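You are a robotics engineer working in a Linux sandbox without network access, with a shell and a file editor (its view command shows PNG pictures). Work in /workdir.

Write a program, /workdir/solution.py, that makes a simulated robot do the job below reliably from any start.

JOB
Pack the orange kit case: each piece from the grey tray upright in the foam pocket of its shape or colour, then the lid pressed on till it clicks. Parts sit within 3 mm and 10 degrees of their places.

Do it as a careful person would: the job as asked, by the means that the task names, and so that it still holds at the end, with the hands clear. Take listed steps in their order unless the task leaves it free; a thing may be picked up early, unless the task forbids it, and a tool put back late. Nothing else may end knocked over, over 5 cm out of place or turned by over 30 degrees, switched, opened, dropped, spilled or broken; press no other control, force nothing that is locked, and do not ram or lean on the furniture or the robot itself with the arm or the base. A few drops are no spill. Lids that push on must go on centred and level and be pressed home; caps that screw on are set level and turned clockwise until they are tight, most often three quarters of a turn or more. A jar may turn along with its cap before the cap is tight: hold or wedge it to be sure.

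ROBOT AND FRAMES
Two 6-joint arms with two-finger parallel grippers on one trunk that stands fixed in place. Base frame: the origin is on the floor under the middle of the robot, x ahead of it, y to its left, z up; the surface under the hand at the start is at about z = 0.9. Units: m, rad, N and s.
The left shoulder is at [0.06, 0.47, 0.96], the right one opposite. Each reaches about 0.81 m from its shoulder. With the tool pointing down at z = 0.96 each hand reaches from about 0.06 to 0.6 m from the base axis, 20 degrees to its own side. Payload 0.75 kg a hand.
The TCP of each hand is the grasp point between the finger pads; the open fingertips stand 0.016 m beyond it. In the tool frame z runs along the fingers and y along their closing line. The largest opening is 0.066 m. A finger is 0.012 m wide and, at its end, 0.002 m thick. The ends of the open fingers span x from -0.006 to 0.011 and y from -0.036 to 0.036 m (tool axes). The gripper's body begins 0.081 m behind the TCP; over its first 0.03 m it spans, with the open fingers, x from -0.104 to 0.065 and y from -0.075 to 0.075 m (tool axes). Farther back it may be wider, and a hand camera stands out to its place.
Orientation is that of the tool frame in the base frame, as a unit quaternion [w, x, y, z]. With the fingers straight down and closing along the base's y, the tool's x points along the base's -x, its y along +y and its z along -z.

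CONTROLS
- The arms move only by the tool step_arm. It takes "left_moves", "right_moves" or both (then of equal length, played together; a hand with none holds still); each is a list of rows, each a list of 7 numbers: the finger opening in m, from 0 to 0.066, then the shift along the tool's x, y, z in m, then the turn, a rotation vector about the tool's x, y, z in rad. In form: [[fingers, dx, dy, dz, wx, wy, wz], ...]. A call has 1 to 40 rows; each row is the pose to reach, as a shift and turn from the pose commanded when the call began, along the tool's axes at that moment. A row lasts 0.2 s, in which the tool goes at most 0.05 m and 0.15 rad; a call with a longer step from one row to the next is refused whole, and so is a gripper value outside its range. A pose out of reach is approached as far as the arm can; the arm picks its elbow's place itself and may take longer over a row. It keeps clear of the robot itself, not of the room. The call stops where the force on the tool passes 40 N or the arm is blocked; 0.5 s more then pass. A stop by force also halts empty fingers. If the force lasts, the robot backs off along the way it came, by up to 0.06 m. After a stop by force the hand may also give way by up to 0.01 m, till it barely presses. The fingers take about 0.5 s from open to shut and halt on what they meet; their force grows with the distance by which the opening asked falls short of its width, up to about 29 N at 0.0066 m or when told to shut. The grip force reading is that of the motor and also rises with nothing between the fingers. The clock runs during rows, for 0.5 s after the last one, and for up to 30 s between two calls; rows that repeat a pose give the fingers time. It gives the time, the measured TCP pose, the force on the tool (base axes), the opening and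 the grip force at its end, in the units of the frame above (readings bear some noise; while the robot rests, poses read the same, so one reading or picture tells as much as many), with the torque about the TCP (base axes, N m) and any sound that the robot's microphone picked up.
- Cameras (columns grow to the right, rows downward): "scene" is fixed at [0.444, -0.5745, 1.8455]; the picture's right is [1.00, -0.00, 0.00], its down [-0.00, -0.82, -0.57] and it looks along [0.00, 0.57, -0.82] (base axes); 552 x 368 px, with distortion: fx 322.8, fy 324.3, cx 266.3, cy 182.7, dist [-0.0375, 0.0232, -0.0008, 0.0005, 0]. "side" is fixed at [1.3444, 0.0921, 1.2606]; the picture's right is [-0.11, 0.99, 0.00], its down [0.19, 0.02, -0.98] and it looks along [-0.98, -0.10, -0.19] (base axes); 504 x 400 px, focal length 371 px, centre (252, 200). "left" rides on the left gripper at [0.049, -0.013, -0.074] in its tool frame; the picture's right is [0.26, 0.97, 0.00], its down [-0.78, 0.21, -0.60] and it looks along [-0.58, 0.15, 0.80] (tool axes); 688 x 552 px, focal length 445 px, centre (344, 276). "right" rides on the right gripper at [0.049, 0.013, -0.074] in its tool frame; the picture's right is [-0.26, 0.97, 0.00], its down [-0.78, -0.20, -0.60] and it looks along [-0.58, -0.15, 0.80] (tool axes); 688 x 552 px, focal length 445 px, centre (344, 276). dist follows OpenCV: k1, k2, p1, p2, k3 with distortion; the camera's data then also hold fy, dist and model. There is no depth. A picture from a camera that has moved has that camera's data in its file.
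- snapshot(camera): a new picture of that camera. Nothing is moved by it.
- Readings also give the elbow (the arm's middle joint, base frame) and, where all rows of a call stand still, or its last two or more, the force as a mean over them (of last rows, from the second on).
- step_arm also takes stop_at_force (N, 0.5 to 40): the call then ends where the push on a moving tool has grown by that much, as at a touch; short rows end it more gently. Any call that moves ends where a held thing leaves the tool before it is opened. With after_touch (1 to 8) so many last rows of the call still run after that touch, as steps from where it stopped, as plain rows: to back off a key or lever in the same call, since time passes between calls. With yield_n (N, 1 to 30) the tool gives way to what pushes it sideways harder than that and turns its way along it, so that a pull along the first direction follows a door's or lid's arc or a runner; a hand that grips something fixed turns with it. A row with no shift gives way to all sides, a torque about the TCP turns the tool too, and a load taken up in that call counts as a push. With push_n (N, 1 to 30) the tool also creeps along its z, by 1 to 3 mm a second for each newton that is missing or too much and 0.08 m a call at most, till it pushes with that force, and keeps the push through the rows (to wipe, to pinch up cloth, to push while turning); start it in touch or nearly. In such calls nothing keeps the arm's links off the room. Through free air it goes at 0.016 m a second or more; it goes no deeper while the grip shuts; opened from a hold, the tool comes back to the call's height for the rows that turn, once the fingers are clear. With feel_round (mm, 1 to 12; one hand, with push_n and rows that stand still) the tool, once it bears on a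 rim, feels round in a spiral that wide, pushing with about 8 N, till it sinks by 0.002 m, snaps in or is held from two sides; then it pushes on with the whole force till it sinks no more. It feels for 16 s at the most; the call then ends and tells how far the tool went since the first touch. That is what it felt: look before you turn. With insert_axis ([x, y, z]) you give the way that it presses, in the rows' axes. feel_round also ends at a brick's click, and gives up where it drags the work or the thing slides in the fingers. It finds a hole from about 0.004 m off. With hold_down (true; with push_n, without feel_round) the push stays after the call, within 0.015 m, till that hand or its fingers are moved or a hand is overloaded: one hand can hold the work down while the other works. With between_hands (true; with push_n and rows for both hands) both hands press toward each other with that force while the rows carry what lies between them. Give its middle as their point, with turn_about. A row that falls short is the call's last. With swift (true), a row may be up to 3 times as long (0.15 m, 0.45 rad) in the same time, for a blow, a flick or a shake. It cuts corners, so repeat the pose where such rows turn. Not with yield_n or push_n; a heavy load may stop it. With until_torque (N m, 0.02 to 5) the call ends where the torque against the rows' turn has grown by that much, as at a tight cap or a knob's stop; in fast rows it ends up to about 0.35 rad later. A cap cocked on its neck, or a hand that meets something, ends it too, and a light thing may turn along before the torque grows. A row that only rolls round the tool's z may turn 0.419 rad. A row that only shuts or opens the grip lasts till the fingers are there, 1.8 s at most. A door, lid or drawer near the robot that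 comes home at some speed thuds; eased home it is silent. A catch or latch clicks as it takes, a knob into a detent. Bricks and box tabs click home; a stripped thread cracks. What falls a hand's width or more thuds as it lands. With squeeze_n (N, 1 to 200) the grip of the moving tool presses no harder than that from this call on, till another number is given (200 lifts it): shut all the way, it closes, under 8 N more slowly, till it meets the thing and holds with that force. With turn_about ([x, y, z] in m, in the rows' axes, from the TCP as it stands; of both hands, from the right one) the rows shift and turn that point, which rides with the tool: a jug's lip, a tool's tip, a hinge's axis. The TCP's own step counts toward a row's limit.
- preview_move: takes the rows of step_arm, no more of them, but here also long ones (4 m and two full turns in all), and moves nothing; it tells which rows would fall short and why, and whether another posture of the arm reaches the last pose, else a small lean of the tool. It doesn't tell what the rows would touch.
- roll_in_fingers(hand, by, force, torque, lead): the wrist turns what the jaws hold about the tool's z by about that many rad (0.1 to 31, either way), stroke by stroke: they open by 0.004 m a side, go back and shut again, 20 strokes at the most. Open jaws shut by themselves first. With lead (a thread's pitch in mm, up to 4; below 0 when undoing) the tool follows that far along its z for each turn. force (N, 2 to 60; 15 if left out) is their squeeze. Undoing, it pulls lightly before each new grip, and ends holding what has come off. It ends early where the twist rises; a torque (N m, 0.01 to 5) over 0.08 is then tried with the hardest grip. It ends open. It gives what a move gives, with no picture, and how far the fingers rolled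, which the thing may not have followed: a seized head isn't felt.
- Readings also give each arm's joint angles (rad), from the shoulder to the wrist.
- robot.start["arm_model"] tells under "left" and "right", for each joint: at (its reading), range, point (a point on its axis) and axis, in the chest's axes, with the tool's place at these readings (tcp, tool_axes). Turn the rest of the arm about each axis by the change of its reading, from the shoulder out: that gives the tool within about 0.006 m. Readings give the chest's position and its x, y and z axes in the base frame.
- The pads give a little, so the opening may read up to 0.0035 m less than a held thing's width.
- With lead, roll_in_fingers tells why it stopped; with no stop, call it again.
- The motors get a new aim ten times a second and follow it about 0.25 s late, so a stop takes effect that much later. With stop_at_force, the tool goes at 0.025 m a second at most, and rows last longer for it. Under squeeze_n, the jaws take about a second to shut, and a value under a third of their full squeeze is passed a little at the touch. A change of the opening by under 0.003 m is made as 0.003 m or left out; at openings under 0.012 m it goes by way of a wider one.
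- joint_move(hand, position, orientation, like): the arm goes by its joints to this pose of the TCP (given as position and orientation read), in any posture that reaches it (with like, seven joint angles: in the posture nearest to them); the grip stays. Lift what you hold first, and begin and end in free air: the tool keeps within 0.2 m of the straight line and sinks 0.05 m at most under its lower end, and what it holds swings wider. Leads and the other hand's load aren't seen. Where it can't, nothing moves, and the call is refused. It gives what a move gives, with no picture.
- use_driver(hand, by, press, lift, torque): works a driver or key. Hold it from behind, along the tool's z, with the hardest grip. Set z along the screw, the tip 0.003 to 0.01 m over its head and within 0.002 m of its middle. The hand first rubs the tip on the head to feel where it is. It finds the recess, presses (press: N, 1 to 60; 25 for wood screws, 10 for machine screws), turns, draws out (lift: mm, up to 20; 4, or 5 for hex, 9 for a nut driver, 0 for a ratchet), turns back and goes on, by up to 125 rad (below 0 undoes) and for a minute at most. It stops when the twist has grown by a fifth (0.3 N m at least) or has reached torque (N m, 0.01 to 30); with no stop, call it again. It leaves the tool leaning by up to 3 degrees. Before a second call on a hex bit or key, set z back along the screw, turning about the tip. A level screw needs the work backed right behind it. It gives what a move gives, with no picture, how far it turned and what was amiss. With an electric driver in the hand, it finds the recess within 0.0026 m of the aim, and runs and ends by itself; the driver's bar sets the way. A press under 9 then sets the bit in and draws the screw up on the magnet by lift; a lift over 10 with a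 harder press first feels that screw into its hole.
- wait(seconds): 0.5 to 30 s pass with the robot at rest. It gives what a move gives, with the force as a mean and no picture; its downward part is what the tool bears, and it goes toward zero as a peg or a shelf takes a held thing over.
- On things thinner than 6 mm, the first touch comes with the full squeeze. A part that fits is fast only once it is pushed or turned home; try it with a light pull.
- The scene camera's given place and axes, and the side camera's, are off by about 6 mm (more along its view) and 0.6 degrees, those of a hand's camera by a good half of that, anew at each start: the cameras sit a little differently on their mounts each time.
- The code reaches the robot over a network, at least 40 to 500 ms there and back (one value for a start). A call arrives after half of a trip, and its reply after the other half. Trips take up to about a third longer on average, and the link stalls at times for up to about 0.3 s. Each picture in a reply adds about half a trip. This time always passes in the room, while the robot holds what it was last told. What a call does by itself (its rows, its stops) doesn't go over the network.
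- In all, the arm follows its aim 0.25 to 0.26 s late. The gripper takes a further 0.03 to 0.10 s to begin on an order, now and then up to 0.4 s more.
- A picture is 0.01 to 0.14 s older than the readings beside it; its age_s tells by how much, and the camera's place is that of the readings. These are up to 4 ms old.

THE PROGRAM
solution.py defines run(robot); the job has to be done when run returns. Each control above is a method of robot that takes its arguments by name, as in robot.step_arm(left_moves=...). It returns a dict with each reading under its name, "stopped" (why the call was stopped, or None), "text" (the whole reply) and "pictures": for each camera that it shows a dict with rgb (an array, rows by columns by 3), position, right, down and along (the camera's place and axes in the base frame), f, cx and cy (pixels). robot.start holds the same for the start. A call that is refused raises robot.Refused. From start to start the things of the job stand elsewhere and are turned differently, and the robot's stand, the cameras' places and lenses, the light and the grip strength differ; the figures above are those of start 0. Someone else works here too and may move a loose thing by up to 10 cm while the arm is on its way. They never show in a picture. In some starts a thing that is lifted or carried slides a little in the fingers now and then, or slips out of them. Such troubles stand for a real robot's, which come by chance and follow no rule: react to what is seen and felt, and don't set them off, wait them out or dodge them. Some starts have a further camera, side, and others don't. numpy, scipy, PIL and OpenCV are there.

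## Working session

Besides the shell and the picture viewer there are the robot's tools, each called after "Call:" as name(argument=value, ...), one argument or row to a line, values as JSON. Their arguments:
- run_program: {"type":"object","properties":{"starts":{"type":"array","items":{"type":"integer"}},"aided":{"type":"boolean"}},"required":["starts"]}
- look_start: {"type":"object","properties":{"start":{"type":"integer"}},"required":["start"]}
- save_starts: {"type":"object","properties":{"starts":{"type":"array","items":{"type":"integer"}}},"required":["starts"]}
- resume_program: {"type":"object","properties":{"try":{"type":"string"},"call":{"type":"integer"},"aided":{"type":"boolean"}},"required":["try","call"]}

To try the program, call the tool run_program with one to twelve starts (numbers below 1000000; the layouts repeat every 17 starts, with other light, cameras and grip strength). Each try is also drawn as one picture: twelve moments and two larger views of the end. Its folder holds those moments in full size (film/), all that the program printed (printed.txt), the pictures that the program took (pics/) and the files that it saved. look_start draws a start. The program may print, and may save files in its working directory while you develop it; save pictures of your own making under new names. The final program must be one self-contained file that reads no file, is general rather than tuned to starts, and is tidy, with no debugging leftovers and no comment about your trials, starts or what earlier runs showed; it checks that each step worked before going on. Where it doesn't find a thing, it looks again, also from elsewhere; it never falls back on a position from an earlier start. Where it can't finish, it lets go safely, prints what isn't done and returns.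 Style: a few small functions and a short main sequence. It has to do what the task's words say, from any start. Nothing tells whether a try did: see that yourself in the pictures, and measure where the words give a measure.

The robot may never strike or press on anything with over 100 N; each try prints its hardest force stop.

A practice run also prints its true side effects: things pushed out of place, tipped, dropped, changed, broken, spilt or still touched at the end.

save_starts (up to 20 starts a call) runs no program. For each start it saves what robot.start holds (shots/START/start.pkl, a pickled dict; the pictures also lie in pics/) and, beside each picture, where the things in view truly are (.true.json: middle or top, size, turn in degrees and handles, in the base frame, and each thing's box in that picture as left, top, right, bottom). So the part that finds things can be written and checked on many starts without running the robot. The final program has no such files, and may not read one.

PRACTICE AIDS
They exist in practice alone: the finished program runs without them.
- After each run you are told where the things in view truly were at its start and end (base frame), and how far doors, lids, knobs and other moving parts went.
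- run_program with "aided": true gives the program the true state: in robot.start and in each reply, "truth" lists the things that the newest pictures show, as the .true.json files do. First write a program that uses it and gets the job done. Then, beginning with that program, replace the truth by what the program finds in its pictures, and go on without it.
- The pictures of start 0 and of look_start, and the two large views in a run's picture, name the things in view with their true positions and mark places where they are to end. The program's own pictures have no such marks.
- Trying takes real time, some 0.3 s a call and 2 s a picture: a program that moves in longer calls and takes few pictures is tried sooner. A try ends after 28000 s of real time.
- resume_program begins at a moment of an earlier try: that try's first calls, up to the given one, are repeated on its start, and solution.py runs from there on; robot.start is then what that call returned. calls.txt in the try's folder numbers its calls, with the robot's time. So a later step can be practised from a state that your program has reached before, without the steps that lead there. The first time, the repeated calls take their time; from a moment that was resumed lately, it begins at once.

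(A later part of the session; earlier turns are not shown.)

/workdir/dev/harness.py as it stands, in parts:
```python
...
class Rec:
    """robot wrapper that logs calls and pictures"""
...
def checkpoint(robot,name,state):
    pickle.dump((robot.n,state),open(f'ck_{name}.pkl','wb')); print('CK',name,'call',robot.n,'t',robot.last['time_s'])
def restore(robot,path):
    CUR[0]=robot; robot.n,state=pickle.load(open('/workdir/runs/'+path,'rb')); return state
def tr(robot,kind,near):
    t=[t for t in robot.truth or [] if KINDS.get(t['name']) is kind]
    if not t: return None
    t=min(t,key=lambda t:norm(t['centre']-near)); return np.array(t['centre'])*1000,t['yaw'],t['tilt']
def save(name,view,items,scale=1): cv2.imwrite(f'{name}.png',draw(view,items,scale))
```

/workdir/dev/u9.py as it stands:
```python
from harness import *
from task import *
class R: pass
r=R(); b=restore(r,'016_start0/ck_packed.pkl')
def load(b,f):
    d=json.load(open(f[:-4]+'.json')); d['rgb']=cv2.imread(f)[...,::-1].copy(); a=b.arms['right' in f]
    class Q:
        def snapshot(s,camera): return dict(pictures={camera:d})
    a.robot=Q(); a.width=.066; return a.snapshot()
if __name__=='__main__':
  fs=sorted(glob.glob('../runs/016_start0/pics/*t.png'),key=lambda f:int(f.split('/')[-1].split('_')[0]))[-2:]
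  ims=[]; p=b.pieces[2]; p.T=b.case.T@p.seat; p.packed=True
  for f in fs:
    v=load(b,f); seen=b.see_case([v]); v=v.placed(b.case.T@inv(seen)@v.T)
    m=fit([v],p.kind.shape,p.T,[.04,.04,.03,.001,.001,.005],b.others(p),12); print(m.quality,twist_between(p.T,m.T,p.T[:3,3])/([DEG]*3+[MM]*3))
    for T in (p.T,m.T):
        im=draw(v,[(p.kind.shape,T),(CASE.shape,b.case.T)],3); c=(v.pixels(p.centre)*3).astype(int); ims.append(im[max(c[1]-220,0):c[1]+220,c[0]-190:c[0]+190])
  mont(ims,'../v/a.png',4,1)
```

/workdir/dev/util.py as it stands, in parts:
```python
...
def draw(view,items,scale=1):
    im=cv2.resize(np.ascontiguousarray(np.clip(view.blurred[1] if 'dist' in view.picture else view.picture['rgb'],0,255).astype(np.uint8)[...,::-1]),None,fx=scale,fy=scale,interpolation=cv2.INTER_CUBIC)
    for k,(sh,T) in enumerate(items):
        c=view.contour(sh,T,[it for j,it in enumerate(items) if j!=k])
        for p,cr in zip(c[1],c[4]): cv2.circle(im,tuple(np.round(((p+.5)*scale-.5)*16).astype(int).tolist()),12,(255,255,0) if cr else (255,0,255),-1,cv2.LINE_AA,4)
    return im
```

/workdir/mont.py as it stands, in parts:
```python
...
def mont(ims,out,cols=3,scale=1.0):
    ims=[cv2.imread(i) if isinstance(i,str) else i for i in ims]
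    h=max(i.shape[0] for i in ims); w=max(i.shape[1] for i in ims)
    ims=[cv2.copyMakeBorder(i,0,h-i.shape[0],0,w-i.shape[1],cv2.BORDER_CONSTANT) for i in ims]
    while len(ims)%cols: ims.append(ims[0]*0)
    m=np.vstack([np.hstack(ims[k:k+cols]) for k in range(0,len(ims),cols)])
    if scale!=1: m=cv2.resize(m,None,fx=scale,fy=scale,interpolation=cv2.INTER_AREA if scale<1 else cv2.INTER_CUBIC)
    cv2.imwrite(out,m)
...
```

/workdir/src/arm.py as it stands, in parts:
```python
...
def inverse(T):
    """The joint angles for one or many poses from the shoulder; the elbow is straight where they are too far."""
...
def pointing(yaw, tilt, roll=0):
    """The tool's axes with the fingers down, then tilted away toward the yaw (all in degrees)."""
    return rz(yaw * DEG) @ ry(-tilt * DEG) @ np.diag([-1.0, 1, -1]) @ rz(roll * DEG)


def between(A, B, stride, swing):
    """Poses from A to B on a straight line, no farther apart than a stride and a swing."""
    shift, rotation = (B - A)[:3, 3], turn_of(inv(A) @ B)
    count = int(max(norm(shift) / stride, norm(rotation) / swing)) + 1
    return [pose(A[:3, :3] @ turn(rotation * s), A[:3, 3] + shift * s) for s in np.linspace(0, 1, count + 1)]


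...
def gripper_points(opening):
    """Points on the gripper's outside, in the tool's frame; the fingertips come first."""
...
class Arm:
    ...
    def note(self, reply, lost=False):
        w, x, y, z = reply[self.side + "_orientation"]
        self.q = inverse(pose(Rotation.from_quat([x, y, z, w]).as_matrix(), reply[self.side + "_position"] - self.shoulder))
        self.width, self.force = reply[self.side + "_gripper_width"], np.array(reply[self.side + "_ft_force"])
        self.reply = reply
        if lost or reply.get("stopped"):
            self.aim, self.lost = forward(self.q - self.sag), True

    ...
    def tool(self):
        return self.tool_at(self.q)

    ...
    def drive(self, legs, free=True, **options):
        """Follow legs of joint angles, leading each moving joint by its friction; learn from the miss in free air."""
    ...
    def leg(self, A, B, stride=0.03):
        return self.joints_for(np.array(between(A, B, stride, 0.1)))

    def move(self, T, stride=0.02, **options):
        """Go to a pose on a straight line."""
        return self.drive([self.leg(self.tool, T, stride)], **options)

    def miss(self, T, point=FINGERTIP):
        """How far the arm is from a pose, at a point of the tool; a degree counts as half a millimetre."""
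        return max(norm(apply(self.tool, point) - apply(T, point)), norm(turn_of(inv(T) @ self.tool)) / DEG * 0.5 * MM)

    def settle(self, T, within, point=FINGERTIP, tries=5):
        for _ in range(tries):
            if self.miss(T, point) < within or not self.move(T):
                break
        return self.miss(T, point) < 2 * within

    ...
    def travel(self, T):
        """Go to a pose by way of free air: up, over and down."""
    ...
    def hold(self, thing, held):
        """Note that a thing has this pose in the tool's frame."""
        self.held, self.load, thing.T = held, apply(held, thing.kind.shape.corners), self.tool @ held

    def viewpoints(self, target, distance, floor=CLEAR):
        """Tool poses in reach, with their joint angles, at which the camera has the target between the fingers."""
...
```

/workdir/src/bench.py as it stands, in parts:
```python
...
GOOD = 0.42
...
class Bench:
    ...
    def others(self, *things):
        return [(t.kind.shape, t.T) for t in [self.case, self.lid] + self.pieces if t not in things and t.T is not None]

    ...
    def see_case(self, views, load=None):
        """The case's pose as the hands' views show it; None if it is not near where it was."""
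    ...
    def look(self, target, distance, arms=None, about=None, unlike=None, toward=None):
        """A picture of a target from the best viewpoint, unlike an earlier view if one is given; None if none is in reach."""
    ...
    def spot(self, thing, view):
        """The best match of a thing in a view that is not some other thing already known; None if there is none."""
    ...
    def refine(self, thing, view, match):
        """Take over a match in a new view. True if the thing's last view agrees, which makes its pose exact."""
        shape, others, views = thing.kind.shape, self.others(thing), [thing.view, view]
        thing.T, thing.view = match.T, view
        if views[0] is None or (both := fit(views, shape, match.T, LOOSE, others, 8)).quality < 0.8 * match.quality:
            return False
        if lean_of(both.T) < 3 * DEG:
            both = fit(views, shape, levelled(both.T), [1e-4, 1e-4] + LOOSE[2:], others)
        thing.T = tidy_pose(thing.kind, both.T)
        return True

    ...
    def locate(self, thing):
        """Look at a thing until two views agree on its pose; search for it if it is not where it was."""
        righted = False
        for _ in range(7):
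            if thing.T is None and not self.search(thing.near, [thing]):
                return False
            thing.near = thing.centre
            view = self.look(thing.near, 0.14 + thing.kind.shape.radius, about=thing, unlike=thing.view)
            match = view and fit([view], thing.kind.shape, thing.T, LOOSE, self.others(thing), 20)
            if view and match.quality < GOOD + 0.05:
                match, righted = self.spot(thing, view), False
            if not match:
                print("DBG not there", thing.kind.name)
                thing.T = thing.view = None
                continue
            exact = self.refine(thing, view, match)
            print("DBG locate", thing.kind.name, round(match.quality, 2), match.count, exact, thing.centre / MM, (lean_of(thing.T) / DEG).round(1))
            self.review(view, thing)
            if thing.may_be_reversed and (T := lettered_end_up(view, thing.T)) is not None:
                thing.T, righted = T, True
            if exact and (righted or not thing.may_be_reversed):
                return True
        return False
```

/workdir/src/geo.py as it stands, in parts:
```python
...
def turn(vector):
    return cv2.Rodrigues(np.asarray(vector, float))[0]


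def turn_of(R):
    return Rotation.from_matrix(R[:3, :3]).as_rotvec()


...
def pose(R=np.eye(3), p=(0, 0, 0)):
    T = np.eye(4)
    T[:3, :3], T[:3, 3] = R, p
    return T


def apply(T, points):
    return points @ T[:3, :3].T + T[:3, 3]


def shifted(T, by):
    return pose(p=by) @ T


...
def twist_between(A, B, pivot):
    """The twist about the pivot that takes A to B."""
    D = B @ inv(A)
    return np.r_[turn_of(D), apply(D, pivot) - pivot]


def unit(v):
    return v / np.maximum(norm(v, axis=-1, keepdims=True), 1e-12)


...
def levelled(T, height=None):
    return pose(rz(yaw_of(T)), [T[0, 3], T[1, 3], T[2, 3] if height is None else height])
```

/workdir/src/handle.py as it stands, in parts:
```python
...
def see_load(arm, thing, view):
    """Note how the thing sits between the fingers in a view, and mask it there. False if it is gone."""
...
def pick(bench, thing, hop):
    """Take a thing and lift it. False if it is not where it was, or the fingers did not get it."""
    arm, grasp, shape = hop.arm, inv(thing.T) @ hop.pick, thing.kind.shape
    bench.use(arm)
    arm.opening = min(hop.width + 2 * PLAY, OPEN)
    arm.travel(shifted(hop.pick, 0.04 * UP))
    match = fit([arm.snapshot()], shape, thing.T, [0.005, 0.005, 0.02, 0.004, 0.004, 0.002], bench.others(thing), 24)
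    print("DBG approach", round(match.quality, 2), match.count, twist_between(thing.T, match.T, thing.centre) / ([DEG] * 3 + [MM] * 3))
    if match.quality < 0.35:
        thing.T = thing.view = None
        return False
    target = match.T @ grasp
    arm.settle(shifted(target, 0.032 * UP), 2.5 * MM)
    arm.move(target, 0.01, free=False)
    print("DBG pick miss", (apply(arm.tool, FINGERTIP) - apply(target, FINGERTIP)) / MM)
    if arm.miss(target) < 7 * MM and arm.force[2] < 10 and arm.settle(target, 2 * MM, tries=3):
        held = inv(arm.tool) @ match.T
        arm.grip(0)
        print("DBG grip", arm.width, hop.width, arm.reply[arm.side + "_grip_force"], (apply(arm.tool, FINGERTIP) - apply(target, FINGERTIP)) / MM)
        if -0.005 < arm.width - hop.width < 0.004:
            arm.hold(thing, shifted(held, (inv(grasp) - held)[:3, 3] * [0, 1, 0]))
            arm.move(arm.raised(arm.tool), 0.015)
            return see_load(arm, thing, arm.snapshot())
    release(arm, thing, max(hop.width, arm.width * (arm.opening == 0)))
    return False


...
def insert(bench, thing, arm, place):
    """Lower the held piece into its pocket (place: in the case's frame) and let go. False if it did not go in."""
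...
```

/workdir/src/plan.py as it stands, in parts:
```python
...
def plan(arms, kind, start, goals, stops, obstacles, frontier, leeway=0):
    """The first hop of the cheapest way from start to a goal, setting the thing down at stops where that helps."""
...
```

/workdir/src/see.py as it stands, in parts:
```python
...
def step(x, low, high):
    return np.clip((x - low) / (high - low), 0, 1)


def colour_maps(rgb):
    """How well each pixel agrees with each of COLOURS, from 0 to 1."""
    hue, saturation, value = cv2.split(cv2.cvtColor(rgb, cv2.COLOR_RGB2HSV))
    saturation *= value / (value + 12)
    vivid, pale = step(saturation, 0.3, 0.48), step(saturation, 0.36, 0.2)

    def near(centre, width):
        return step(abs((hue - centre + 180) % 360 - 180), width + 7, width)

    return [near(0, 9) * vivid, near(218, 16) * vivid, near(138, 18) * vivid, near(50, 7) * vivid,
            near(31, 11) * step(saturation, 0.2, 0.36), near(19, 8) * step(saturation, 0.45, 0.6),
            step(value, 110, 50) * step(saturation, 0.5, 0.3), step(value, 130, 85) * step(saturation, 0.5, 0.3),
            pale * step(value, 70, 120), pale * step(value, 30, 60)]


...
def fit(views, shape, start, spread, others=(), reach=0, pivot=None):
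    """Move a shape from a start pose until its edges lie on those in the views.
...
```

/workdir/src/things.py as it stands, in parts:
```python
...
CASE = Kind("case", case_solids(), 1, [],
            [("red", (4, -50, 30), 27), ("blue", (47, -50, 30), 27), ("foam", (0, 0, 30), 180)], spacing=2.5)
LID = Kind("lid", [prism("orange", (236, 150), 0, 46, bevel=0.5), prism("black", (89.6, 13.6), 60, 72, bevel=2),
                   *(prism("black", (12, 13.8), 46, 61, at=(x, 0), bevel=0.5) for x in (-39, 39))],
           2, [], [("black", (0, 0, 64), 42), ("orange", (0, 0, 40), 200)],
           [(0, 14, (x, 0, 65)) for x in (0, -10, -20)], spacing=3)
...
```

Call:
resume_program(
  try="015_start0",
  call=309,
  aided=true,
)

```text
start 0: the program ran to its end; ended at 835 s after 127 calls; force stops 0; side effects: none; picture: runs/018_start0/film.png
truly, at the start (base frame, m): trial meter middle [0.52, 0.402, 0.927], turned -90.0 degrees; spare battery pack middle [0.423, 0.212, 0.929], turned 16.0 degrees; sealant bottle middle [0.364, 0.484, 0.926], turned 164.0 degrees; pipe union middle [0.488, 0.303, 0.927], turned 18.0 degrees; pipe union middle [0.425, 0.36, 0.927], turned 96.0 degrees; hot line transmitter middle [0.523, 0.246, 0.93], turned 139.0 degrees; cold line transmitter middle [0.461, 0.458, 0.93], turned 98.0 degrees; radio module middle [0.43, 0.41, 0.93], turned 149.0 degrees; orange case lid middle [0.541, -0.264, 0.938], turned 63.0 degrees; kit goods tray middle [0.475, 0.332, 0.905], turned -90.0 degrees; flash button middle [0.627, -0.543, 0.943], slid to -0.0 (shut 0.0, open 0.002); orange kit case middle [0.515, 0.02, 0.915], turned -90.0 degrees; programmer lid middle [0.7, -0.5, 0.959], turned to -0.0 degrees (shut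 0.0, open 105.0)
truly, at the end (base frame, m): trial meter middle [0.552, 0.067, 0.933], turned -90.0 degrees; spare battery pack middle [0.538, -0.023, 0.94], turned 90.0 degrees; sealant bottle middle [0.553, -0.071, 0.936], turned 105.0 degrees; pipe union middle [0.486, 0.109, 0.933], turned -10.0 degrees; pipe union middle [0.485, 0.06, 0.933], turned -163.0 degrees; hot line transmitter middle [0.486, 0.015, 0.936], turned 124.0 degrees; cold line transmitter middle [0.486, -0.028, 0.936], turned 12.0 degrees; radio module middle [0.485, -0.072, 0.936], turned 0.0 degrees; orange case lid middle [0.541, -0.264, 0.938], turned 63.0 degrees; kit goods tray middle [0.475, 0.332, 0.905], turned -90.0 degrees; flash button middle [0.627, -0.543, 0.943], slid to -0.0 (shut 0.0, open 0.002)
truly, parts that move: flash button slides from 0 (shut) to 2 (open) mm: -0 at the start, -0 to -0 on the way, -0 at the end; programmer lid turns from 0 (shut) to 105 (open) degrees: -0 at the start, -0 to -0 on the way, -0 at the end; meter power button slides from 0 (shut) to 1 (open) mm: -0 at the start, -0 to -0 on the way, -0 at the end; brass union nut turns from 0 (shut) to 360 (open) degrees: 0 at the start, 0 to 0 on the way, 0 at the end
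0.  -0.2  0.   0.1  0.  -0.1]
DBG case 0.67 1007 0.68 313 [-0.1 -0.1 -0.  -0.1 -0.   0.2]
DBG foot [0.9 1.1 5.7] [-0.2 -0.2  0.2] [ 1.4 -2.4  0.3]
DBG foot [ 0.9  1.1 -1.7] [-0.8 -0.5  0. ] [-1.   1.   8.7]
DBG foot [ 0.9  1.1 -1.7] [-0.8 -0.5  0. ] [-1.   1.   8.7]
DBG foot [  0.7  -0.  -13.8] [-0.3 -0.4 -0.1] [ 0.6 -0.4  0. ]
DBG case 0.67 537 0.67 537 [ 0.   0.  -0.1  0.6 -1.   0.4]
DBG case 0.61 501 0.61 501 [-0.   0.1  0.1 -1.   0.7  0.5]
DBG seated union 0.49 200 [-0.2 -0.2 -0.1 -0.  -1.   0. ]
DBG not there battery
DBG found battery [548.4 -23.2 939.7] 27 0.51 114
DBG locate battery 0.74 171 False [545.1 -25.4 938.3] 88.5
DBG not there battery
DBG found battery [547.3 -22.7 934.2] 92 0.68 137
DBG not there battery
DBG found battery [543.3 -25.4 938.3] 83 0.7 156
DBG locate battery 0.42 143 True [544.5 -25.1 938.6] 93.0
DBG letters 6.147934532165527 100.45870819091797
DBG hop battery right slant 55 0.036000000000000004 10.2 True [559.  -24.7]
DBG approach 0.67 108 [ 0.2  0.2  0.2 -2.3  0.9 -1.2]
DBG pick miss [2.8 0.4 3.8]
DBG not there battery
DBG found battery [537.8 -28.  949.2] 30 0.49 179
DBG locate battery 0.75 175 False [543.1 -24.3 938.4] 88.3
DBG not there battery
DBG found battery [550.7 -24.8 941.7] 31 0.51 118
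DBG locate battery 0.71 181 False [543.2 -24.2 938.7] 87.7
DBG not there battery
Traceback (most recent call last):
  File "solution.py", line 8, in run
    print(pack(b))
          ~~~~^^^
  File "/workdir/src/task.py", line 96, in pack
    if not (bench.locate(piece) and (hop := next_hop(bench, piece)) and carry(bench, piece, hop)):
            ~~~~~~~~~~~~^^^^^^^
  File "/workdir/src/bench.py", line 166, in locate
    if thing.T is None and not self.search(thing.near, [thing]):
                               ~~~~~~~~~~~^^^^^^^^^^^^^^^^^^^^^
  File "/workdir/src/bench.py", line 130, in search
    if (view := self.look(target, 0.32, unlike=view)) is None:
                ~~~~~~~~~^^^^^^^^^^^^^^^^^^^^^^^^^^^
  File "/workdir/src/bench.py", line 108, in look
    return arm.snapshot()
           ~~~~~~~~~~~~^^
  File "/workdir/src/arm.py", line 110, in snapshot
    view = View(self.robot.snapshot(camera=self.side)["pictures"][self.side])
                ~~~~~~~~~~~~~~~~~~~^^^^^^^^^^^^^^^^^^
  File "/workdir/dev/harness.py", line 8, in g
    if time.time()>s.end: s.end+=1e5; raise TimeoutError('budget')
                                      ^^^^^^^^^^^^^^^^^^^^^^^^^^^^
TimeoutError: budget
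CK packed call 436 t 834.5
304.45228815078735
```

```bash
cd /workdir; grep -v "DBG case\|DBG held\|DBG foot" runs/018_start0/printed.txt | cut -c1-130 | sed -n '11,40p'
```

```text
DBG found battery [545.3 -25.8 937.4] 90 0.71 132
DBG found union [482.5  60.1 941.5] 33 0.61 150
DBG not there battery
DBG found battery [547.5 -23.3 934.3] 92 0.7 137
DBG not there battery
DBG found battery [543.7 -24.9 938.5] 90 0.71 144
DBG not there battery
DBG found battery [552.8 -23.7 940.8] 32 0.49 116
DBG locate battery 0.74 158 False [546.7 -27.2 936.9] 87.2
DBG not there battery
DBG found battery [547.5 -23.2 934.5] 88 0.7 137
DBG not there battery
DBG found battery [543.6 -26.1 939.2] 84 0.69 162
DBG not there battery
DBG found battery [547.5 -23.4 934.5] 92 0.72 138
DBG locate union 0.5 216 True [481.7  62.3 939. ] 37.0
DBG hop union left slant 20 0.021 5.6 True [490.9  58.7]
DBG approach 0.55 210 [-0.1  0.1 -0.5  0.4 -0.6  0.3]
DBG pick miss [0.4 0.  2.7]
DBG grip 0.0197 0.021 29.0 [ 0.8 -0.1 -0.8]
DBG seated union 0.49 200 [-0.2 -0.2 -0.1 -0.  -1.   0. ]
DBG not there battery
DBG found battery [548.4 -23.2 939.7] 27 0.51 114
DBG locate battery 0.74 171 False [545.1 -25.4 938.3] 88.5
DBG not there battery
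DBG found battery [547.3 -22.7 934.2] 92 0.68 137
DBG not there battery
DBG found battery [543.3 -25.4 938.3] 83 0.7 156
DBG locate battery 0.42 143 True [544.5 -25.1 938.6] 93.0
DBG letters 6.147934532165527 100.45870819091797
```

```bash
cd /workdir/dev; cat > u10.py <<'E'
from u9 import *
b=restore(r,'018_start0/ck_packed.pkl')
fs=sorted(glob.glob('../runs/018_start0/pics/*t.png'),key=lambda f:int(f.split('/')[-1].split('_')[0]))
p=b.pieces[1]; ims=[]
T=pose(rz(-90*DEG)@rx(90*DEG)); T=shifted(T,np.array([.5437,-.025,.9392])-apply(T,BATTERY.shape.centre))
for f in fs[-14:]:
    v=load(b,f); m=fit([v],BATTERY.shape,T,LOOSE,b.others(p),20); print(f[-13:],round(m.quality,2),m.count,end='; ')
    im=draw(v,[(BATTERY.shape,m.T)],1); ims.append(im)
mont(ims[-8:],'../v/a.png',4,.55)
E
python u10.py
```

```text
/450_left.png 0.75 155; 454_right.png 0.4 185; 456_right.png 0.67 140; 458_right.png 0.3 177; 460_right.png 0.64 154; 463_right.png 0.38 168; 465_right.png 0.65 154; 475_right.png 0.36 183; 477_right.png 0.7 140; 479_right.png 0.69 164; 483_right.png 0.38 166; 485_right.png 0.7 140; 487_right.png 0.7 194; 490_right.png 0.37 180; 
```

View /workdir/v/a.png

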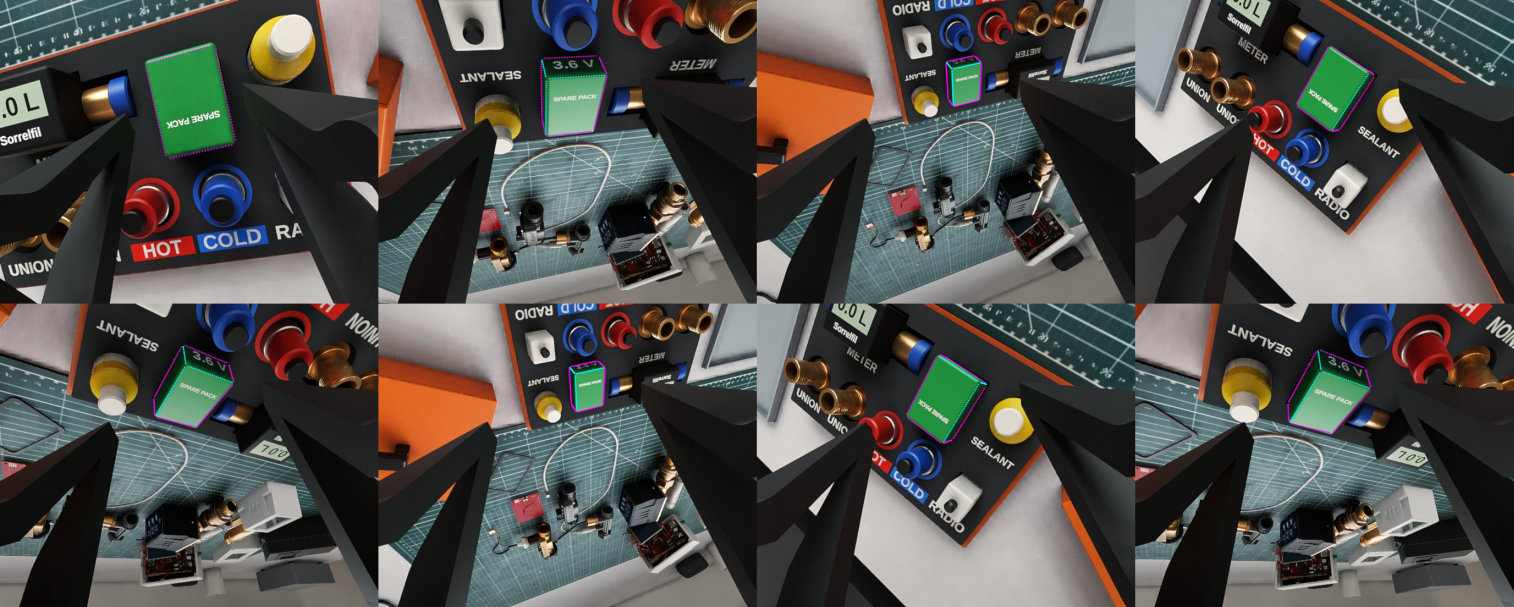

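```bash
cd /workdir; python - <<'E'
p='src/see.py'; s=open(p).read()
s=s.replace("near(138, 18) * vivid, near(50, 7) * vivid,\n            near(31, 11) * step(saturation, 0.2, 0.36),","near(138, 18) * tinted, near(50, 7) * vivid,\n            near(31, 11) * tinted,")
s=s.replace("vivid, pale = step(saturation, 0.3, 0.48), step(saturation, 0.36, 0.2)","vivid, tinted, pale = step(saturation, 0.3, 0.48), step(saturation, 0.19, 0.34), step(saturation, 0.36, 0.2)")
open(p,'w').write(s)
p='src/bench.py'; s=open(p).read()
s=s.replace('''            if view and match.quality < GOOD + 0.05:
                match, righted = self.spot(thing, view), False
            if not match:
''','''            if view and match.quality < GOOD + 0.05 and (other := self.spot(thing, view)):
                match, righted = other, False
            if not match or match.quality < 0.3:
''')
s=s.replace(".quality < 0.8 * match.quality:",".quality < max(0.8 * match.quality, 0.38):")
open(p,'w').write(s)
E
cat > solution.py <<'E'
import sys; sys.path.insert(0,'/workdir/dev')
from harness import *
from task import *
def txt(r): return [l[:300] for l in r['text'].split('\n') if not l.startswith(('left_','right_','chest','time','left j','right j'))]
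def run(robot):
    robot=Rec(robot,400); t0=time.time(); b=restore(robot,'009_start0/ck_cal.pkl')
    for t in b.pieces+[b.lid,b.case]: t.setbacks=0; t.packed=False
    b.lid.near=np.array([.48,-.33,.9]); b.lid.T=None; b.lid.seat=pose(p=[0,0,.024])
    for a in b.arms: a.held=None; a.home=pose(pointing(0,0),a.shoulder+[.22,0,.17]); a.friction=np.array([5,12,12,5,6,6])*1e-3
    try:
        lid=b.lid; b.locate(lid)
        hop=plan(b.arms,LID,lid.T,[b.case.T@lid.seat],[],b.others(lid),b.case.T[0,3]+.08); a=hop.arm
        G=inv(lid.T)@hop.pick; print(a.side,'slant',round(np.arctan2(-G[2,0],-G[2,2])/DEG),G[:3,3]/MM,hop.cost)
        place=inv(b.case.T)@hop.place
        case=b.see_case([b.look(b.case.centre,.27,[a])])
        print(pick(b,lid,hop),a.force)
        def at(h): return b.case.T@levelled(place,h*MM)@inv(a.held)
        def off(): T=inv(b.case.T@levelled(place,0))@a.tool@a.held; print('off',T[:3,3]/MM,turn_of(T)/DEG,a.force,txt(a.reply))
        a.travel(at(72)); a.settle(at(72),2*MM,a.held[:3,3]); off()
        v=a.snapshot(); see_load(a,lid,v); save('held',v,[(LID.shape,lid.T)])
        a.move(at(40),.01); a.settle(at(36),1.2*MM,a.held[:3,3]); off()
        v=a.snapshot(); see_load(a,lid,v); print(tr(robot,LID,lid.centre),tr(robot,CASE,lid.centre))
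        checkpoint(robot,'hover',(b,place))
        a.move(at(18),.004,free=False); off(); v=a.snapshot(); print(tr(robot,LID,lid.centre),tr(robot,CASE,lid.centre))
        r=robot.step_arm(right_moves=[[0,0,0,0,0,0,0]]*10,push_n=20); a.note(r,lost=True); off(); print(r.keys())
        v=a.snapshot(); print(tr(robot,LID,lid.centre),tr(robot,CASE,lid.centre))
    except Exception: traceback.print_exc(file=sys.stdout)
    print(time.time()-t0)
E
```

```text
(no output)
```

Call:
resume_program(
  try="009_start0",
  call=33,
  aided=true,
)

```text
start 0: the program ran to its end; ended at 110 s after 10 calls; force stops 0; side effects: none; picture: runs/019_start0/film.png
truly, at the start (base frame, m): trial meter middle [0.52, 0.402, 0.927], turned -90.0 degrees; spare battery pack middle [0.423, 0.212, 0.929], turned 16.0 degrees; sealant bottle middle [0.364, 0.484, 0.926], turned 164.0 degrees; pipe union middle [0.488, 0.303, 0.927], turned 18.0 degrees; pipe union middle [0.425, 0.36, 0.927], turned 96.0 degrees; hot line transmitter middle [0.523, 0.246, 0.93], turned 139.0 degrees; cold line transmitter middle [0.461, 0.458, 0.93], turned 98.0 degrees; radio module middle [0.43, 0.41, 0.93], turned 149.0 degrees; orange case lid middle [0.541, -0.264, 0.938], turned 63.0 degrees; kit goods tray middle [0.475, 0.332, 0.905], turned -90.0 degrees; flash button middle [0.627, -0.543, 0.943], slid to -0.0 (shut 0.0, open 0.002); orange kit case middle [0.515, 0.02, 0.915], turned -90.0 degrees; programmer lid middle [0.7, -0.5, 0.959], turned to -0.0 degrees (shut 0.0, open 105.0)
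truly, at the end (base frame, m): trial meter middle [0.52, 0.402, 0.927], turned -90.0 degrees; spare battery pack middle [0.423, 0.212, 0.929], turned 16.0 degrees; sealant bottle middle [0.364, 0.484, 0.926], turned 164.0 degrees; pipe union middle [0.488, 0.303, 0.927], turned 18.0 degrees; pipe union middle [0.425, 0.36, 0.927], turned 96.0 degrees; hot line transmitter middle [0.523, 0.246, 0.93], turned 139.0 degrees; cold line transmitter middle [0.461, 0.458, 0.93], turned 98.0 degrees; radio module middle [0.43, 0.41, 0.93], turned 149.0 degrees; orange case lid middle [0.541, -0.264, 0.938], turned 63.0 degrees; display lens middle [0.678, -0.138, 0.904], turned 145.0 degrees; programmer lid middle [0.7, -0.5, 0.959], turned to -0.0 degrees (shut 0.0, open 105.0); board programmer middle [0.685, -0.5, 0.927], turned -90.0 degrees; circuit board middle [0.771, -0.125, 0.906], turned 0.0 degrees; four-pin plug middle [0.817, -0.198, 0.905], turned 20.0 degrees; probe lead plug middle [0.749, -0.085, 0.905], turned 176.0 degrees; orange kit case middle [0.515, 0.02, 0.915], turned -90.0 degrees
truly, parts that move: flash button slides from 0 (shut) to 2 (open) mm: -0 at the start, -0 to -0 on the way, -0 at the end; programmer lid turns from 0 (shut) to 105 (open) degrees: -0 at the start, -0 to -0 on the way, -0 at the end; hand pump plunger slides from 0 (shut) to 35 (open) mm: -0 at the start, -0 to -0 on the way, -0 at the end; brass union nut turns from 0 (shut) to 360 (open) degrees: 0 at the start, 0 to 0 on the way, 0 at the end
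DBG found lid [ 545.9 -266.3  936.5] 1 0.49 471
DBG locate lid 0.64 377 True [ 546.2 -266.3  936. ] 0.0
right slant 50 [-11.1   0.   69.9] 9.877945157462058
DBG case 0.79 1013 0.79 1013 [ 0.1 -0.   0.  -0.3 -0.5 -0.2]
DBG approach 0.33 221 [-0.  -0.7  0.1  1.7  4.5 -1.3]
False [ 2.4 -0.1  0.3]
Traceback (most recent call last):
ValueError: not enough values to unpack (expected 2, got 0)

During handling of the above exception, another exception occurred:

Traceback (most recent call last):
  File "solution.py", line 19, in run
    a.travel(at(72)); a.settle(at(72),2*MM,a.held[:3,3]); off()
             ~~^^^^
  File "solution.py", line 17, in at
    def at(h): return b.case.T@levelled(place,h*MM)@inv(a.held)
                                                    ~~~^^^^^^^^
numpy.linalg.LinAlgError: 0-dimensional array given. Array must be at least two-dimensional
19.228769540786743
```

```bash
cd /workdir/dev; cat > u11.py <<'E'
from u9 import *
b=restore(r,'009_start0/ck_cal.pkl')
fs=sorted(glob.glob('../runs/019_start0/pics/*t.png'),key=lambda f:int(f.split('/')[-1].split('_')[0]))
ims=[]
T=pose(rz(63*DEG),[.5462,-.2663,.9]); vs=[load(b,f) for f in fs[-4:]]
m=fit(vs[:2],LID.shape,T,LOOSE,[],20); print(m.T[:3,3]/MM,m.quality)
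for v in (vs[1],vs[3]):
    ims.append(draw(v,[(LID.shape,m.T)],1))
    for reach in (0,12,24): 
        k=fit([v],LID.shape,m.T,[0.005, 0.005, 0.02, 0.004, 0.004, 0.002],[],reach); print(reach,k.quality,twist_between(m.T,k.T,m.T[:3,3])/([DEG]*3+[MM]*3))
mont(ims,'../v/a.png',2,1)
E
python u11.py
```

```text
[ 546.4 -266.4  900.9] 0.5541593089303009
0 0.6458213164745241 [ 0.1  0.  -0.  -0.  -0.1 -0.2]
12 0.6440490211880531 [ 0.1  0.  -0.  -0.  -0.1 -0.2]
24 0.6440490211880531 [ 0.1  0.  -0.  -0.  -0.1 -0.2]
0 0.34458797077729153 [-0.4 -0.7 -0.3  1.1  1.5 -0.7]
12 0.3436949997518657 [-0.4 -0.7 -0.3  1.1  1.6 -0.7]
24 0.3448973372976238 [-0.4 -0.7 -0.3  1.1  1.7 -0.8]
```

View /workdir/v/a.png

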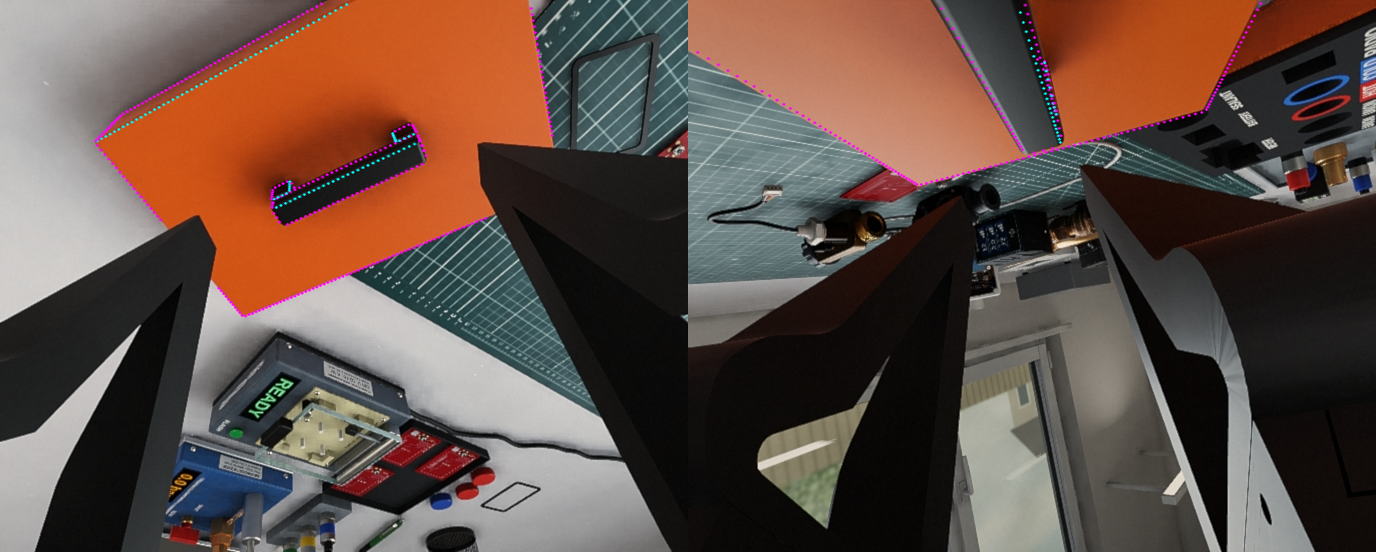

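```bash
cd /workdir; python - <<'E'
p='src/see.py'; s=open(p).read()
s=s.replace("near(19, 8) * step(saturation, 0.45, 0.6)","near(19, 8) * vivid")
open(p,'w').write(s)
p='src/handle.py'; s=open(p).read()
s=s.replace("    if match.quality < 0.35:\n        thing.T = thing.view = None","    if match.quality < 0.3:\n        thing.T = thing.view = None")
open(p,'w').write(s)
s=open('solution.py').read()
s=s.replace("""        checkpoint(robot,'hover',(b,place))
""","""        o=b.arms[0]; target=apply(b.case.T,np.array([0,0,.035])); poses,q=o.viewpoints(target,.34); ray=unit((poses@o.camera)[:,:3,3]-target)
        G=apply(a.tool,gripper_points(.014)); gap=np.array([norm(apply(T,gripper_points(OPEN))[:,None]-G,axis=2).min() for T in poses])
        want=unit(np.array([-.55,.55,.6])); k=(ray@want-(gap<.08)-.03*norm(q-o.q,axis=1)).argmax(); print(ray[k]*10,gap[k]*1000,q[k]); o.travel(poses[k])
        def obs(n):
            v=o.snapshot(); c=fit([v],CASE.shape,b.case.T,[.005,.005,.03,.01,.01,.002],[(LID.shape,a.tool@a.held)],12)
            l=fit([v],LID.shape,a.tool@a.held,[.03,.03,.03,.005,.005,.005],[],12); D=inv(c.T@levelled(place,0))@l.T
            print('OBS',round(c.quality,2),c.count,round(l.quality,2),l.count,D[:3,3]/MM,turn_of(D)/DEG,'sd',np.diag(inv(c.information))**.5/([DEG]*3+[MM]*3),np.diag(inv(l.information))**.5/([DEG]*3+[MM]*3)); save(n,v,[(CASE.shape,c.T),(LID.shape,l.T)])
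        obs('o1'); off()
        checkpoint(robot,'hover',(b,place))
""").replace("off(); v=a.snapshot(); print(tr","off(); obs('o2'); print(tr").replace("        v=a.snapshot(); print(tr","        obs('o3'); print(tr")
open('solution.py','w').write(s)
E
```

```text
(no output)
```

Call:
resume_program(
  try="009_start0",
  call=33,
  aided=true,
)

```text
start 0: the program ran to its end; ended at 119 s after 18 calls; force stops 0; side effects: none; picture: runs/020_start0/film.png
truly, at the start (base frame, m): trial meter middle [0.52, 0.402, 0.927], turned -90.0 degrees; spare battery pack middle [0.423, 0.212, 0.929], turned 16.0 degrees; sealant bottle middle [0.364, 0.484, 0.926], turned 164.0 degrees; pipe union middle [0.488, 0.303, 0.927], turned 18.0 degrees; pipe union middle [0.425, 0.36, 0.927], turned 96.0 degrees; hot line transmitter middle [0.523, 0.246, 0.93], turned 139.0 degrees; cold line transmitter middle [0.461, 0.458, 0.93], turned 98.0 degrees; radio module middle [0.43, 0.41, 0.93], turned 149.0 degrees; orange case lid middle [0.541, -0.264, 0.938], turned 63.0 degrees; kit goods tray middle [0.475, 0.332, 0.905], turned -90.0 degrees; flash button middle [0.627, -0.543, 0.943], slid to -0.0 (shut 0.0, open 0.002); orange kit case middle [0.515, 0.02, 0.915], turned -90.0 degrees; programmer lid middle [0.7, -0.5, 0.959], turned to -0.0 degrees (shut 0.0, open 105.0)
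truly, at the end (base frame, m): trial meter middle [0.52, 0.402, 0.927], turned -90.0 degrees; spare battery pack middle [0.423, 0.212, 0.929], turned 16.0 degrees; sealant bottle middle [0.364, 0.484, 0.926], turned 164.0 degrees; pipe union middle [0.488, 0.303, 0.927], turned 18.0 degrees; pipe union middle [0.425, 0.36, 0.927], turned 96.0 degrees; hot line transmitter middle [0.523, 0.246, 0.93], turned 139.0 degrees; cold line transmitter middle [0.461, 0.458, 0.93], turned 98.0 degrees; radio module middle [0.43, 0.41, 0.93], turned 149.0 degrees; orange case lid middle [0.54, -0.265, 0.938], turned 63.0 degrees; display lens middle [0.678, -0.138, 0.904], turned 145.0 degrees; programmer lid middle [0.7, -0.5, 0.959], turned to -0.0 degrees (shut 0.0, open 105.0); board programmer middle [0.685, -0.5, 0.927], turned -90.0 degrees; circuit board middle [0.771, -0.125, 0.906], turned 0.0 degrees; orange kit case middle [0.515, 0.02, 0.915], turned -90.0 degrees; four-pin plug middle [0.817, -0.198, 0.905], turned 20.0 degrees; probe lead plug middle [0.749, -0.085, 0.905], turned 176.0 degrees
truly, parts that move: flash button slides from 0 (shut) to 2 (open) mm: -0 at the start, -0 to -0 on the way, -0 at the end; programmer lid turns from 0 (shut) to 105 (open) degrees: -0 at the start, -0 to -0 on the way, -0 at the end
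DBG found lid [ 546.1 -266.4  936. ] 1 0.57 469
DBG locate lid 0.64 378 True [ 546.3 -266.4  936. ] 0.0
right slant 50 [-11.1  -0.   69.9] 9.878145810871466
DBG case 0.79 1018 0.79 1018 [ 0.1 -0.1  0.  -0.2 -0.  -0.3]
DBG approach 0.4 220 [-0.4 -1.1 -0.2 -0.1  0.8  0.4]
DBG pick miss [1.5 0.4 1.4]
DBG grip 0.0154 0.014 29.3 [-1.8  1.   0. ]
STOP 49 step_arm stopped in row 6 (right hand): the held thing left the tool; the commanded pose is now the measured one
DBG lost lid
False [-1.3 -0.8  0.1]
Traceback (most recent call last):
ValueError: not enough values to unpack (expected 2, got 0)

During handling of the above exception, another exception occurred:

Traceback (most recent call last):
  File "solution.py", line 19, in run
    a.travel(at(72)); a.settle(at(72),2*MM,a.held[:3,3]); off()
             ~~^^^^
  File "solution.py", line 17, in at
    def at(h): return b.case.T@levelled(place,h*MM)@inv(a.held)
                                                    ~~~^^^^^^^^
numpy.linalg.LinAlgError: 0-dimensional array given. Array must be at least two-dimensional
31.046881198883057
```

```bash
cd /workdir; python - <<'E'
s=open('solution.py').read()
s=s.replace("""        print(pick(b,lid,hop),a.force)
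""","""        import handle
        mv=a.move
        def move(T,stride=.02,**kw):
            if a.held is not None and stride==.015:
                for S in between(a.tool,T,.02,1)[1:]:
                    ok=mv(S,stride,**kw); print('lift',round(a.tool[2,3],3),a.width,a.force,np.array(a.reply['right_torque'])*100,a.reply['right_grip_force']); 
                    if not ok: return ok
                    a.snapshot(); print(tr(robot,LID,case[:3,3]))
                return ok
            return mv(T,stride,**kw)
        a.move=move
        for _ in range(3):
            if pick(b,lid,hop): break
            b.locate(lid); hop=plan(b.arms,LID,lid.T,[b.case.T@lid.seat],[],b.others(lid),b.case.T[0,3]+.08)
        del a.move
""")
open('solution.py','w').write(s)
E
```

```text
(no output)
```

Call:
resume_program(
  try="009_start0",
  call=33,
  aided=true,
)

```text
start 0: the program ran to its end; ended at 147 s after 42 calls; force stops 0; side effects: tc lid is still touched; picture: runs/021_start0/film.png
truly, at the start (base frame, m): trial meter middle [0.52, 0.402, 0.927], turned -90.0 degrees; spare battery pack middle [0.423, 0.212, 0.929], turned 16.0 degrees; sealant bottle middle [0.364, 0.484, 0.926], turned 164.0 degrees; pipe union middle [0.488, 0.303, 0.927], turned 18.0 degrees; pipe union middle [0.425, 0.36, 0.927], turned 96.0 degrees; hot line transmitter middle [0.523, 0.246, 0.93], turned 139.0 degrees; cold line transmitter middle [0.461, 0.458, 0.93], turned 98.0 degrees; radio module middle [0.43, 0.41, 0.93], turned 149.0 degrees; orange case lid middle [0.541, -0.264, 0.938], turned 63.0 degrees; kit goods tray middle [0.475, 0.332, 0.905], turned -90.0 degrees; flash button middle [0.627, -0.543, 0.943], slid to -0.0 (shut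 0.0, open 0.002); orange kit case middle [0.515, 0.02, 0.915], turned -90.0 degrees; programmer lid middle [0.7, -0.5, 0.959], turned to -0.0 degrees (shut 0.0, open 105.0)
truly, at the end (base frame, m): trial meter middle [0.52, 0.402, 0.927], turned -90.0 degrees; spare battery pack middle [0.423, 0.212, 0.929], turned 16.0 degrees; sealant bottle middle [0.364, 0.484, 0.926], turned 164.0 degrees; pipe union middle [0.488, 0.303, 0.927], turned 18.0 degrees; pipe union middle [0.425, 0.36, 0.927], turned 96.0 degrees; hot line transmitter middle [0.523, 0.246, 0.93], turned 139.0 degrees; cold line transmitter middle [0.461, 0.458, 0.93], turned 98.0 degrees; radio module middle [0.43, 0.41, 0.93], turned 149.0 degrees; orange case lid middle [0.524, 0.052, 0.963], turned 90.0 degrees; orange kit case middle [0.518, 0.051, 0.915], turned -90.0 degrees; white probe lead middle [0.744, -0.014, 0.905]; display lens middle [0.678, -0.138, 0.904], turned 145.0 degrees; brass check valve middle [0.755, 0.15, 0.925], turned 92.0 degrees; printed meter cover middle [0.715, 0.223, 0.928], turned 3.0 degrees; probe lead plug middle [0.749, -0.085, 0.905], turned 176.0 degrees; grey printed turbine body middle [0.781, -0.057, 0.921], turned 96.0 degrees
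truly, parts that move: flash button slides from 0 (shut) to 2 (open) mm: -0 at the start, -0 to -0 on the way, -0 at the end; programmer lid turns from 0 (shut) to 105 (open) degrees: -0 at the start, -0 to -0 on the way, -0 at the end
DBG found lid [ 545.9 -266.5  936. ] 1 0.57 471
DBG locate lid 0.63 377 True [ 546.2 -266.5  936. ] 0.0
right slant 50 [-11.1   0.   69.9] 9.878294094794633
DBG case 0.79 1017 0.79 1017 [ 0.1 -0.   0.  -0.2 -0.4 -0.2]
DBG approach 0.36 224 [-0.4 -1.1 -0.2  0.5  1.1  0.4]
DBG pick miss [2.  1.  1.7]
DBG grip 0.0156 0.014 28.9 [-2.   0.3  0. ]
lift 0.984 0.0156 [-0.3  0.  -3.6] [ 0. -2. -3.] 28.9
(array([ 540., -265.,  952.]), 63.0, 1)
lift 1.005 0.0156 [-0.3  0.7 -3.8] [-1. -4. -1.] 28.7
(array([ 539., -264.,  972.]), 63.0, 1)
lift 1.024 0.0156 [ 1.4 -0.6 -3.6] [-3. -3. -2.] 29.2
(array([ 540., -264.,  991.]), 63.0, 1)
lift 1.043 0.0156 [ 0.1 -0.1 -4.3] [ 0. -4. -1.] 29.5
(array([ 540., -265., 1011.]), 63.0, 1)
lift 1.061 0.0156 [ 0.4 -0.3 -3.3] [ 3. -4.  1.] 28.8
(array([ 540., -264., 1028.]), 63.0, 1)
DBG held lid 0.39 128 [ 0.2 -0.4 -0.3 -1.4 -0.5 -0.1]
off [-0.3  1.1 70.8] [ 0.2 -0.   0. ] [ 1.9  1.4 -2.2] []
DBG held lid 0.52 131 [ 0.1 -0.   0.1  0.1 -0.  -0.1]
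off [-0.6  0.1 35.7] [-0.1  0.2  0.3] [ 0.7  2.  -2.1] []
DBG held lid 0.53 131 [-0.1  0.1 -0.1  0.1 -0.1 -0.2]
(array([515.,  17., 971.]), 91.0, 0) (array([515.,  20., 915.]), -90.0, 0)
[-5.2  4.9  7. ] 150.54412370094227 [-0.6  0.   1.5 -0.4  1.2 -0.3]
OBS 0.67 367 0.53 544 [-3.4 -0.2 36. ] [0.1 0.4 0.7] sd [0.2 0.2 0.1 0.3 0.2 0.7] [0.1 0.1 0.1 0.1 0.1 0.1]
off [-2.3 -0.1 34.5] [-0.   0.5  0.6] [ 0.7  2.  -2.1] []
CK hover call 71 t 142.3
off [ 2.1 -1.8 30.8] [-0.6 -1.  -0.2] [5.  2.3 2.9] []
OBS 0.78 287 0.49 539 [-1.1 -1.  30.5] [ 0.1 -0.2  0.4] sd [0.2 0.2 0.1 0.3 0.2 0.8] [0.1 0.1 0.1 0.1 0.1 0.2]
(array([516.,  19., 966.]), 90.0, 0) (array([515.,  20., 915.]), -90.0, 0)
off [ 38.2 -12.5  27.6] [-2.3 -3.1 -1.1] [-5.4 -9.2 10.5] []
dict_keys(['stopped', 'text', 'time_s', 'left_position', 'left_orientation', 'left_ft_force', 'left_mean force', 'left_torque', 'left_gripper_width', 'left_grip_force', 'left_joint angles', 'left_elbow', 'right_position', 'right_orientation', 'right_ft_force', 'right_mean force', 'right_torque', 'right_gripper_width', 'right_grip_force', 'right_joint angles', 'right_elbow', "right joints allow a turn about the tool's z of", 'chest position', 'chest axes', 'truth', 'pictures'])
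OBS 0.45 334 0.56 512 [34.  -4.1 27.3] [ 2.9 -0.3  0.2] sd [0.3 0.2 0.1 0.6 0.6 1.6] [0.1 0.1 0.1 0.1 0.1 0.2]
(array([524.,  52., 963.]), 90.0, 2) (array([518.,  51., 915.]), -90.0, 0)
80.45447897911072
```

```bash
cd /workdir; python - <<'E'
p='src/arm.py'; s=open(p).read()
s=s.replace('''        """How far the arm is from a pose, at a point of the tool; a degree counts as half a millimetre."""
        return max(norm(apply(self.tool, point) - apply(T, point)), norm''','''        """How far the arm is from a pose, at one or more points of the tool; a degree counts as half a millimetre."""
        return max(norm(apply(self.tool, point) - apply(T, point), axis=-1).max(), norm''')
open(p,'w').write(s)
E
cat > solution.py <<'E'
import sys; sys.path.insert(0,'/workdir/dev')
from harness import *
from task import *
def txt(r): return [l[:300] for l in r['text'].split('\n') if not l.startswith(('left_','right_','chest','time','left j','right j'))]
def run(robot):
    robot=Rec(robot,400); t0=time.time(); b,place=restore(robot,'021_start0/ck_hover.pkl'); o,a=b.arms; lid=b.lid
    try:
        a.note(robot.wait(seconds=.5))
        def off(): T=inv(b.case.T@levelled(place,0))@a.tool@a.held; print('off',T[:3,3]/MM,turn_of(T)/DEG,a.force,txt(a.reply))
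        def obs(n,take=False):
            v=o.snapshot(); c=fit([v],CASE.shape,b.case.T,[.005,.005,.03,.01,.01,.002],[(LID.shape,a.tool@a.held)],12)
            l=fit([v],LID.shape,a.tool@a.held,[.03,.03,.03,.005,.005,.005],[],12); D=inv(c.T@levelled(place,0))@l.T
            print('OBS',round(c.quality,2),c.count,round(l.quality,2),l.count,D[:3,3]/MM,turn_of(D)/DEG,tr(robot,LID,lid.centre),tr(robot,CASE,lid.centre)); save(n,v,[(CASE.shape,c.T),(LID.shape,l.T)])
            if take: a.hold(lid,inv(a.tool)@b.case.T@inv(c.T)@l.T)
        T0=a.tool; a.snapshot(); print('reading vs picture',twist_between(T0,a.tool,T0[:3,3])/([DEG]*3+[MM]*3))
        obs('o0',True); off()
        corner=np.array([.115,.072,0]); rim=apply(a.held,corner*[[1,1,0],[1,-1,0],[-1,1,0],[-1,-1,0]])
        def at(out,h,tilt):
            R=turn(np.array([-3.5,2.5,0])*DEG*tilt); return b.case.T@levelled(place,h*MM)@pose(R,corner-R@corner+np.array([out,out,0])*MM)@inv(a.held)
        a.settle(at(2,34,1),1.5*MM,rim); print(a.miss(at(2,34,1),rim)/MM); off()
        T0=a.tool; a.snapshot(); print('reading vs picture',twist_between(T0,a.tool,T0[:3,3])/([DEG]*3+[MM]*3))
        P=[a.tool,at(2,24,1),at(-2.5,24,1),at(-3,21,0)]
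        for A,B in zip(P,P[1:]): a.drive([a.leg(A,B,.003)],free=False); off(); obs('o1')
        checkpoint(robot,'in',(b,place))
        np.set_printoptions(precision=3)
        for h in (10,0,-10,-20,-30):
            a.move(at(-3,h,0),.005,free=False); off(); print('dq',inverse(a.aim)-a.q,a.reply['right_torque'])
            if txt(a.reply): break
        np.set_printoptions(precision=1); obs('o2')
    except Exception: traceback.print_exc(file=sys.stdout)
    print(time.time()-t0)
E
```

```text
(no output)
```

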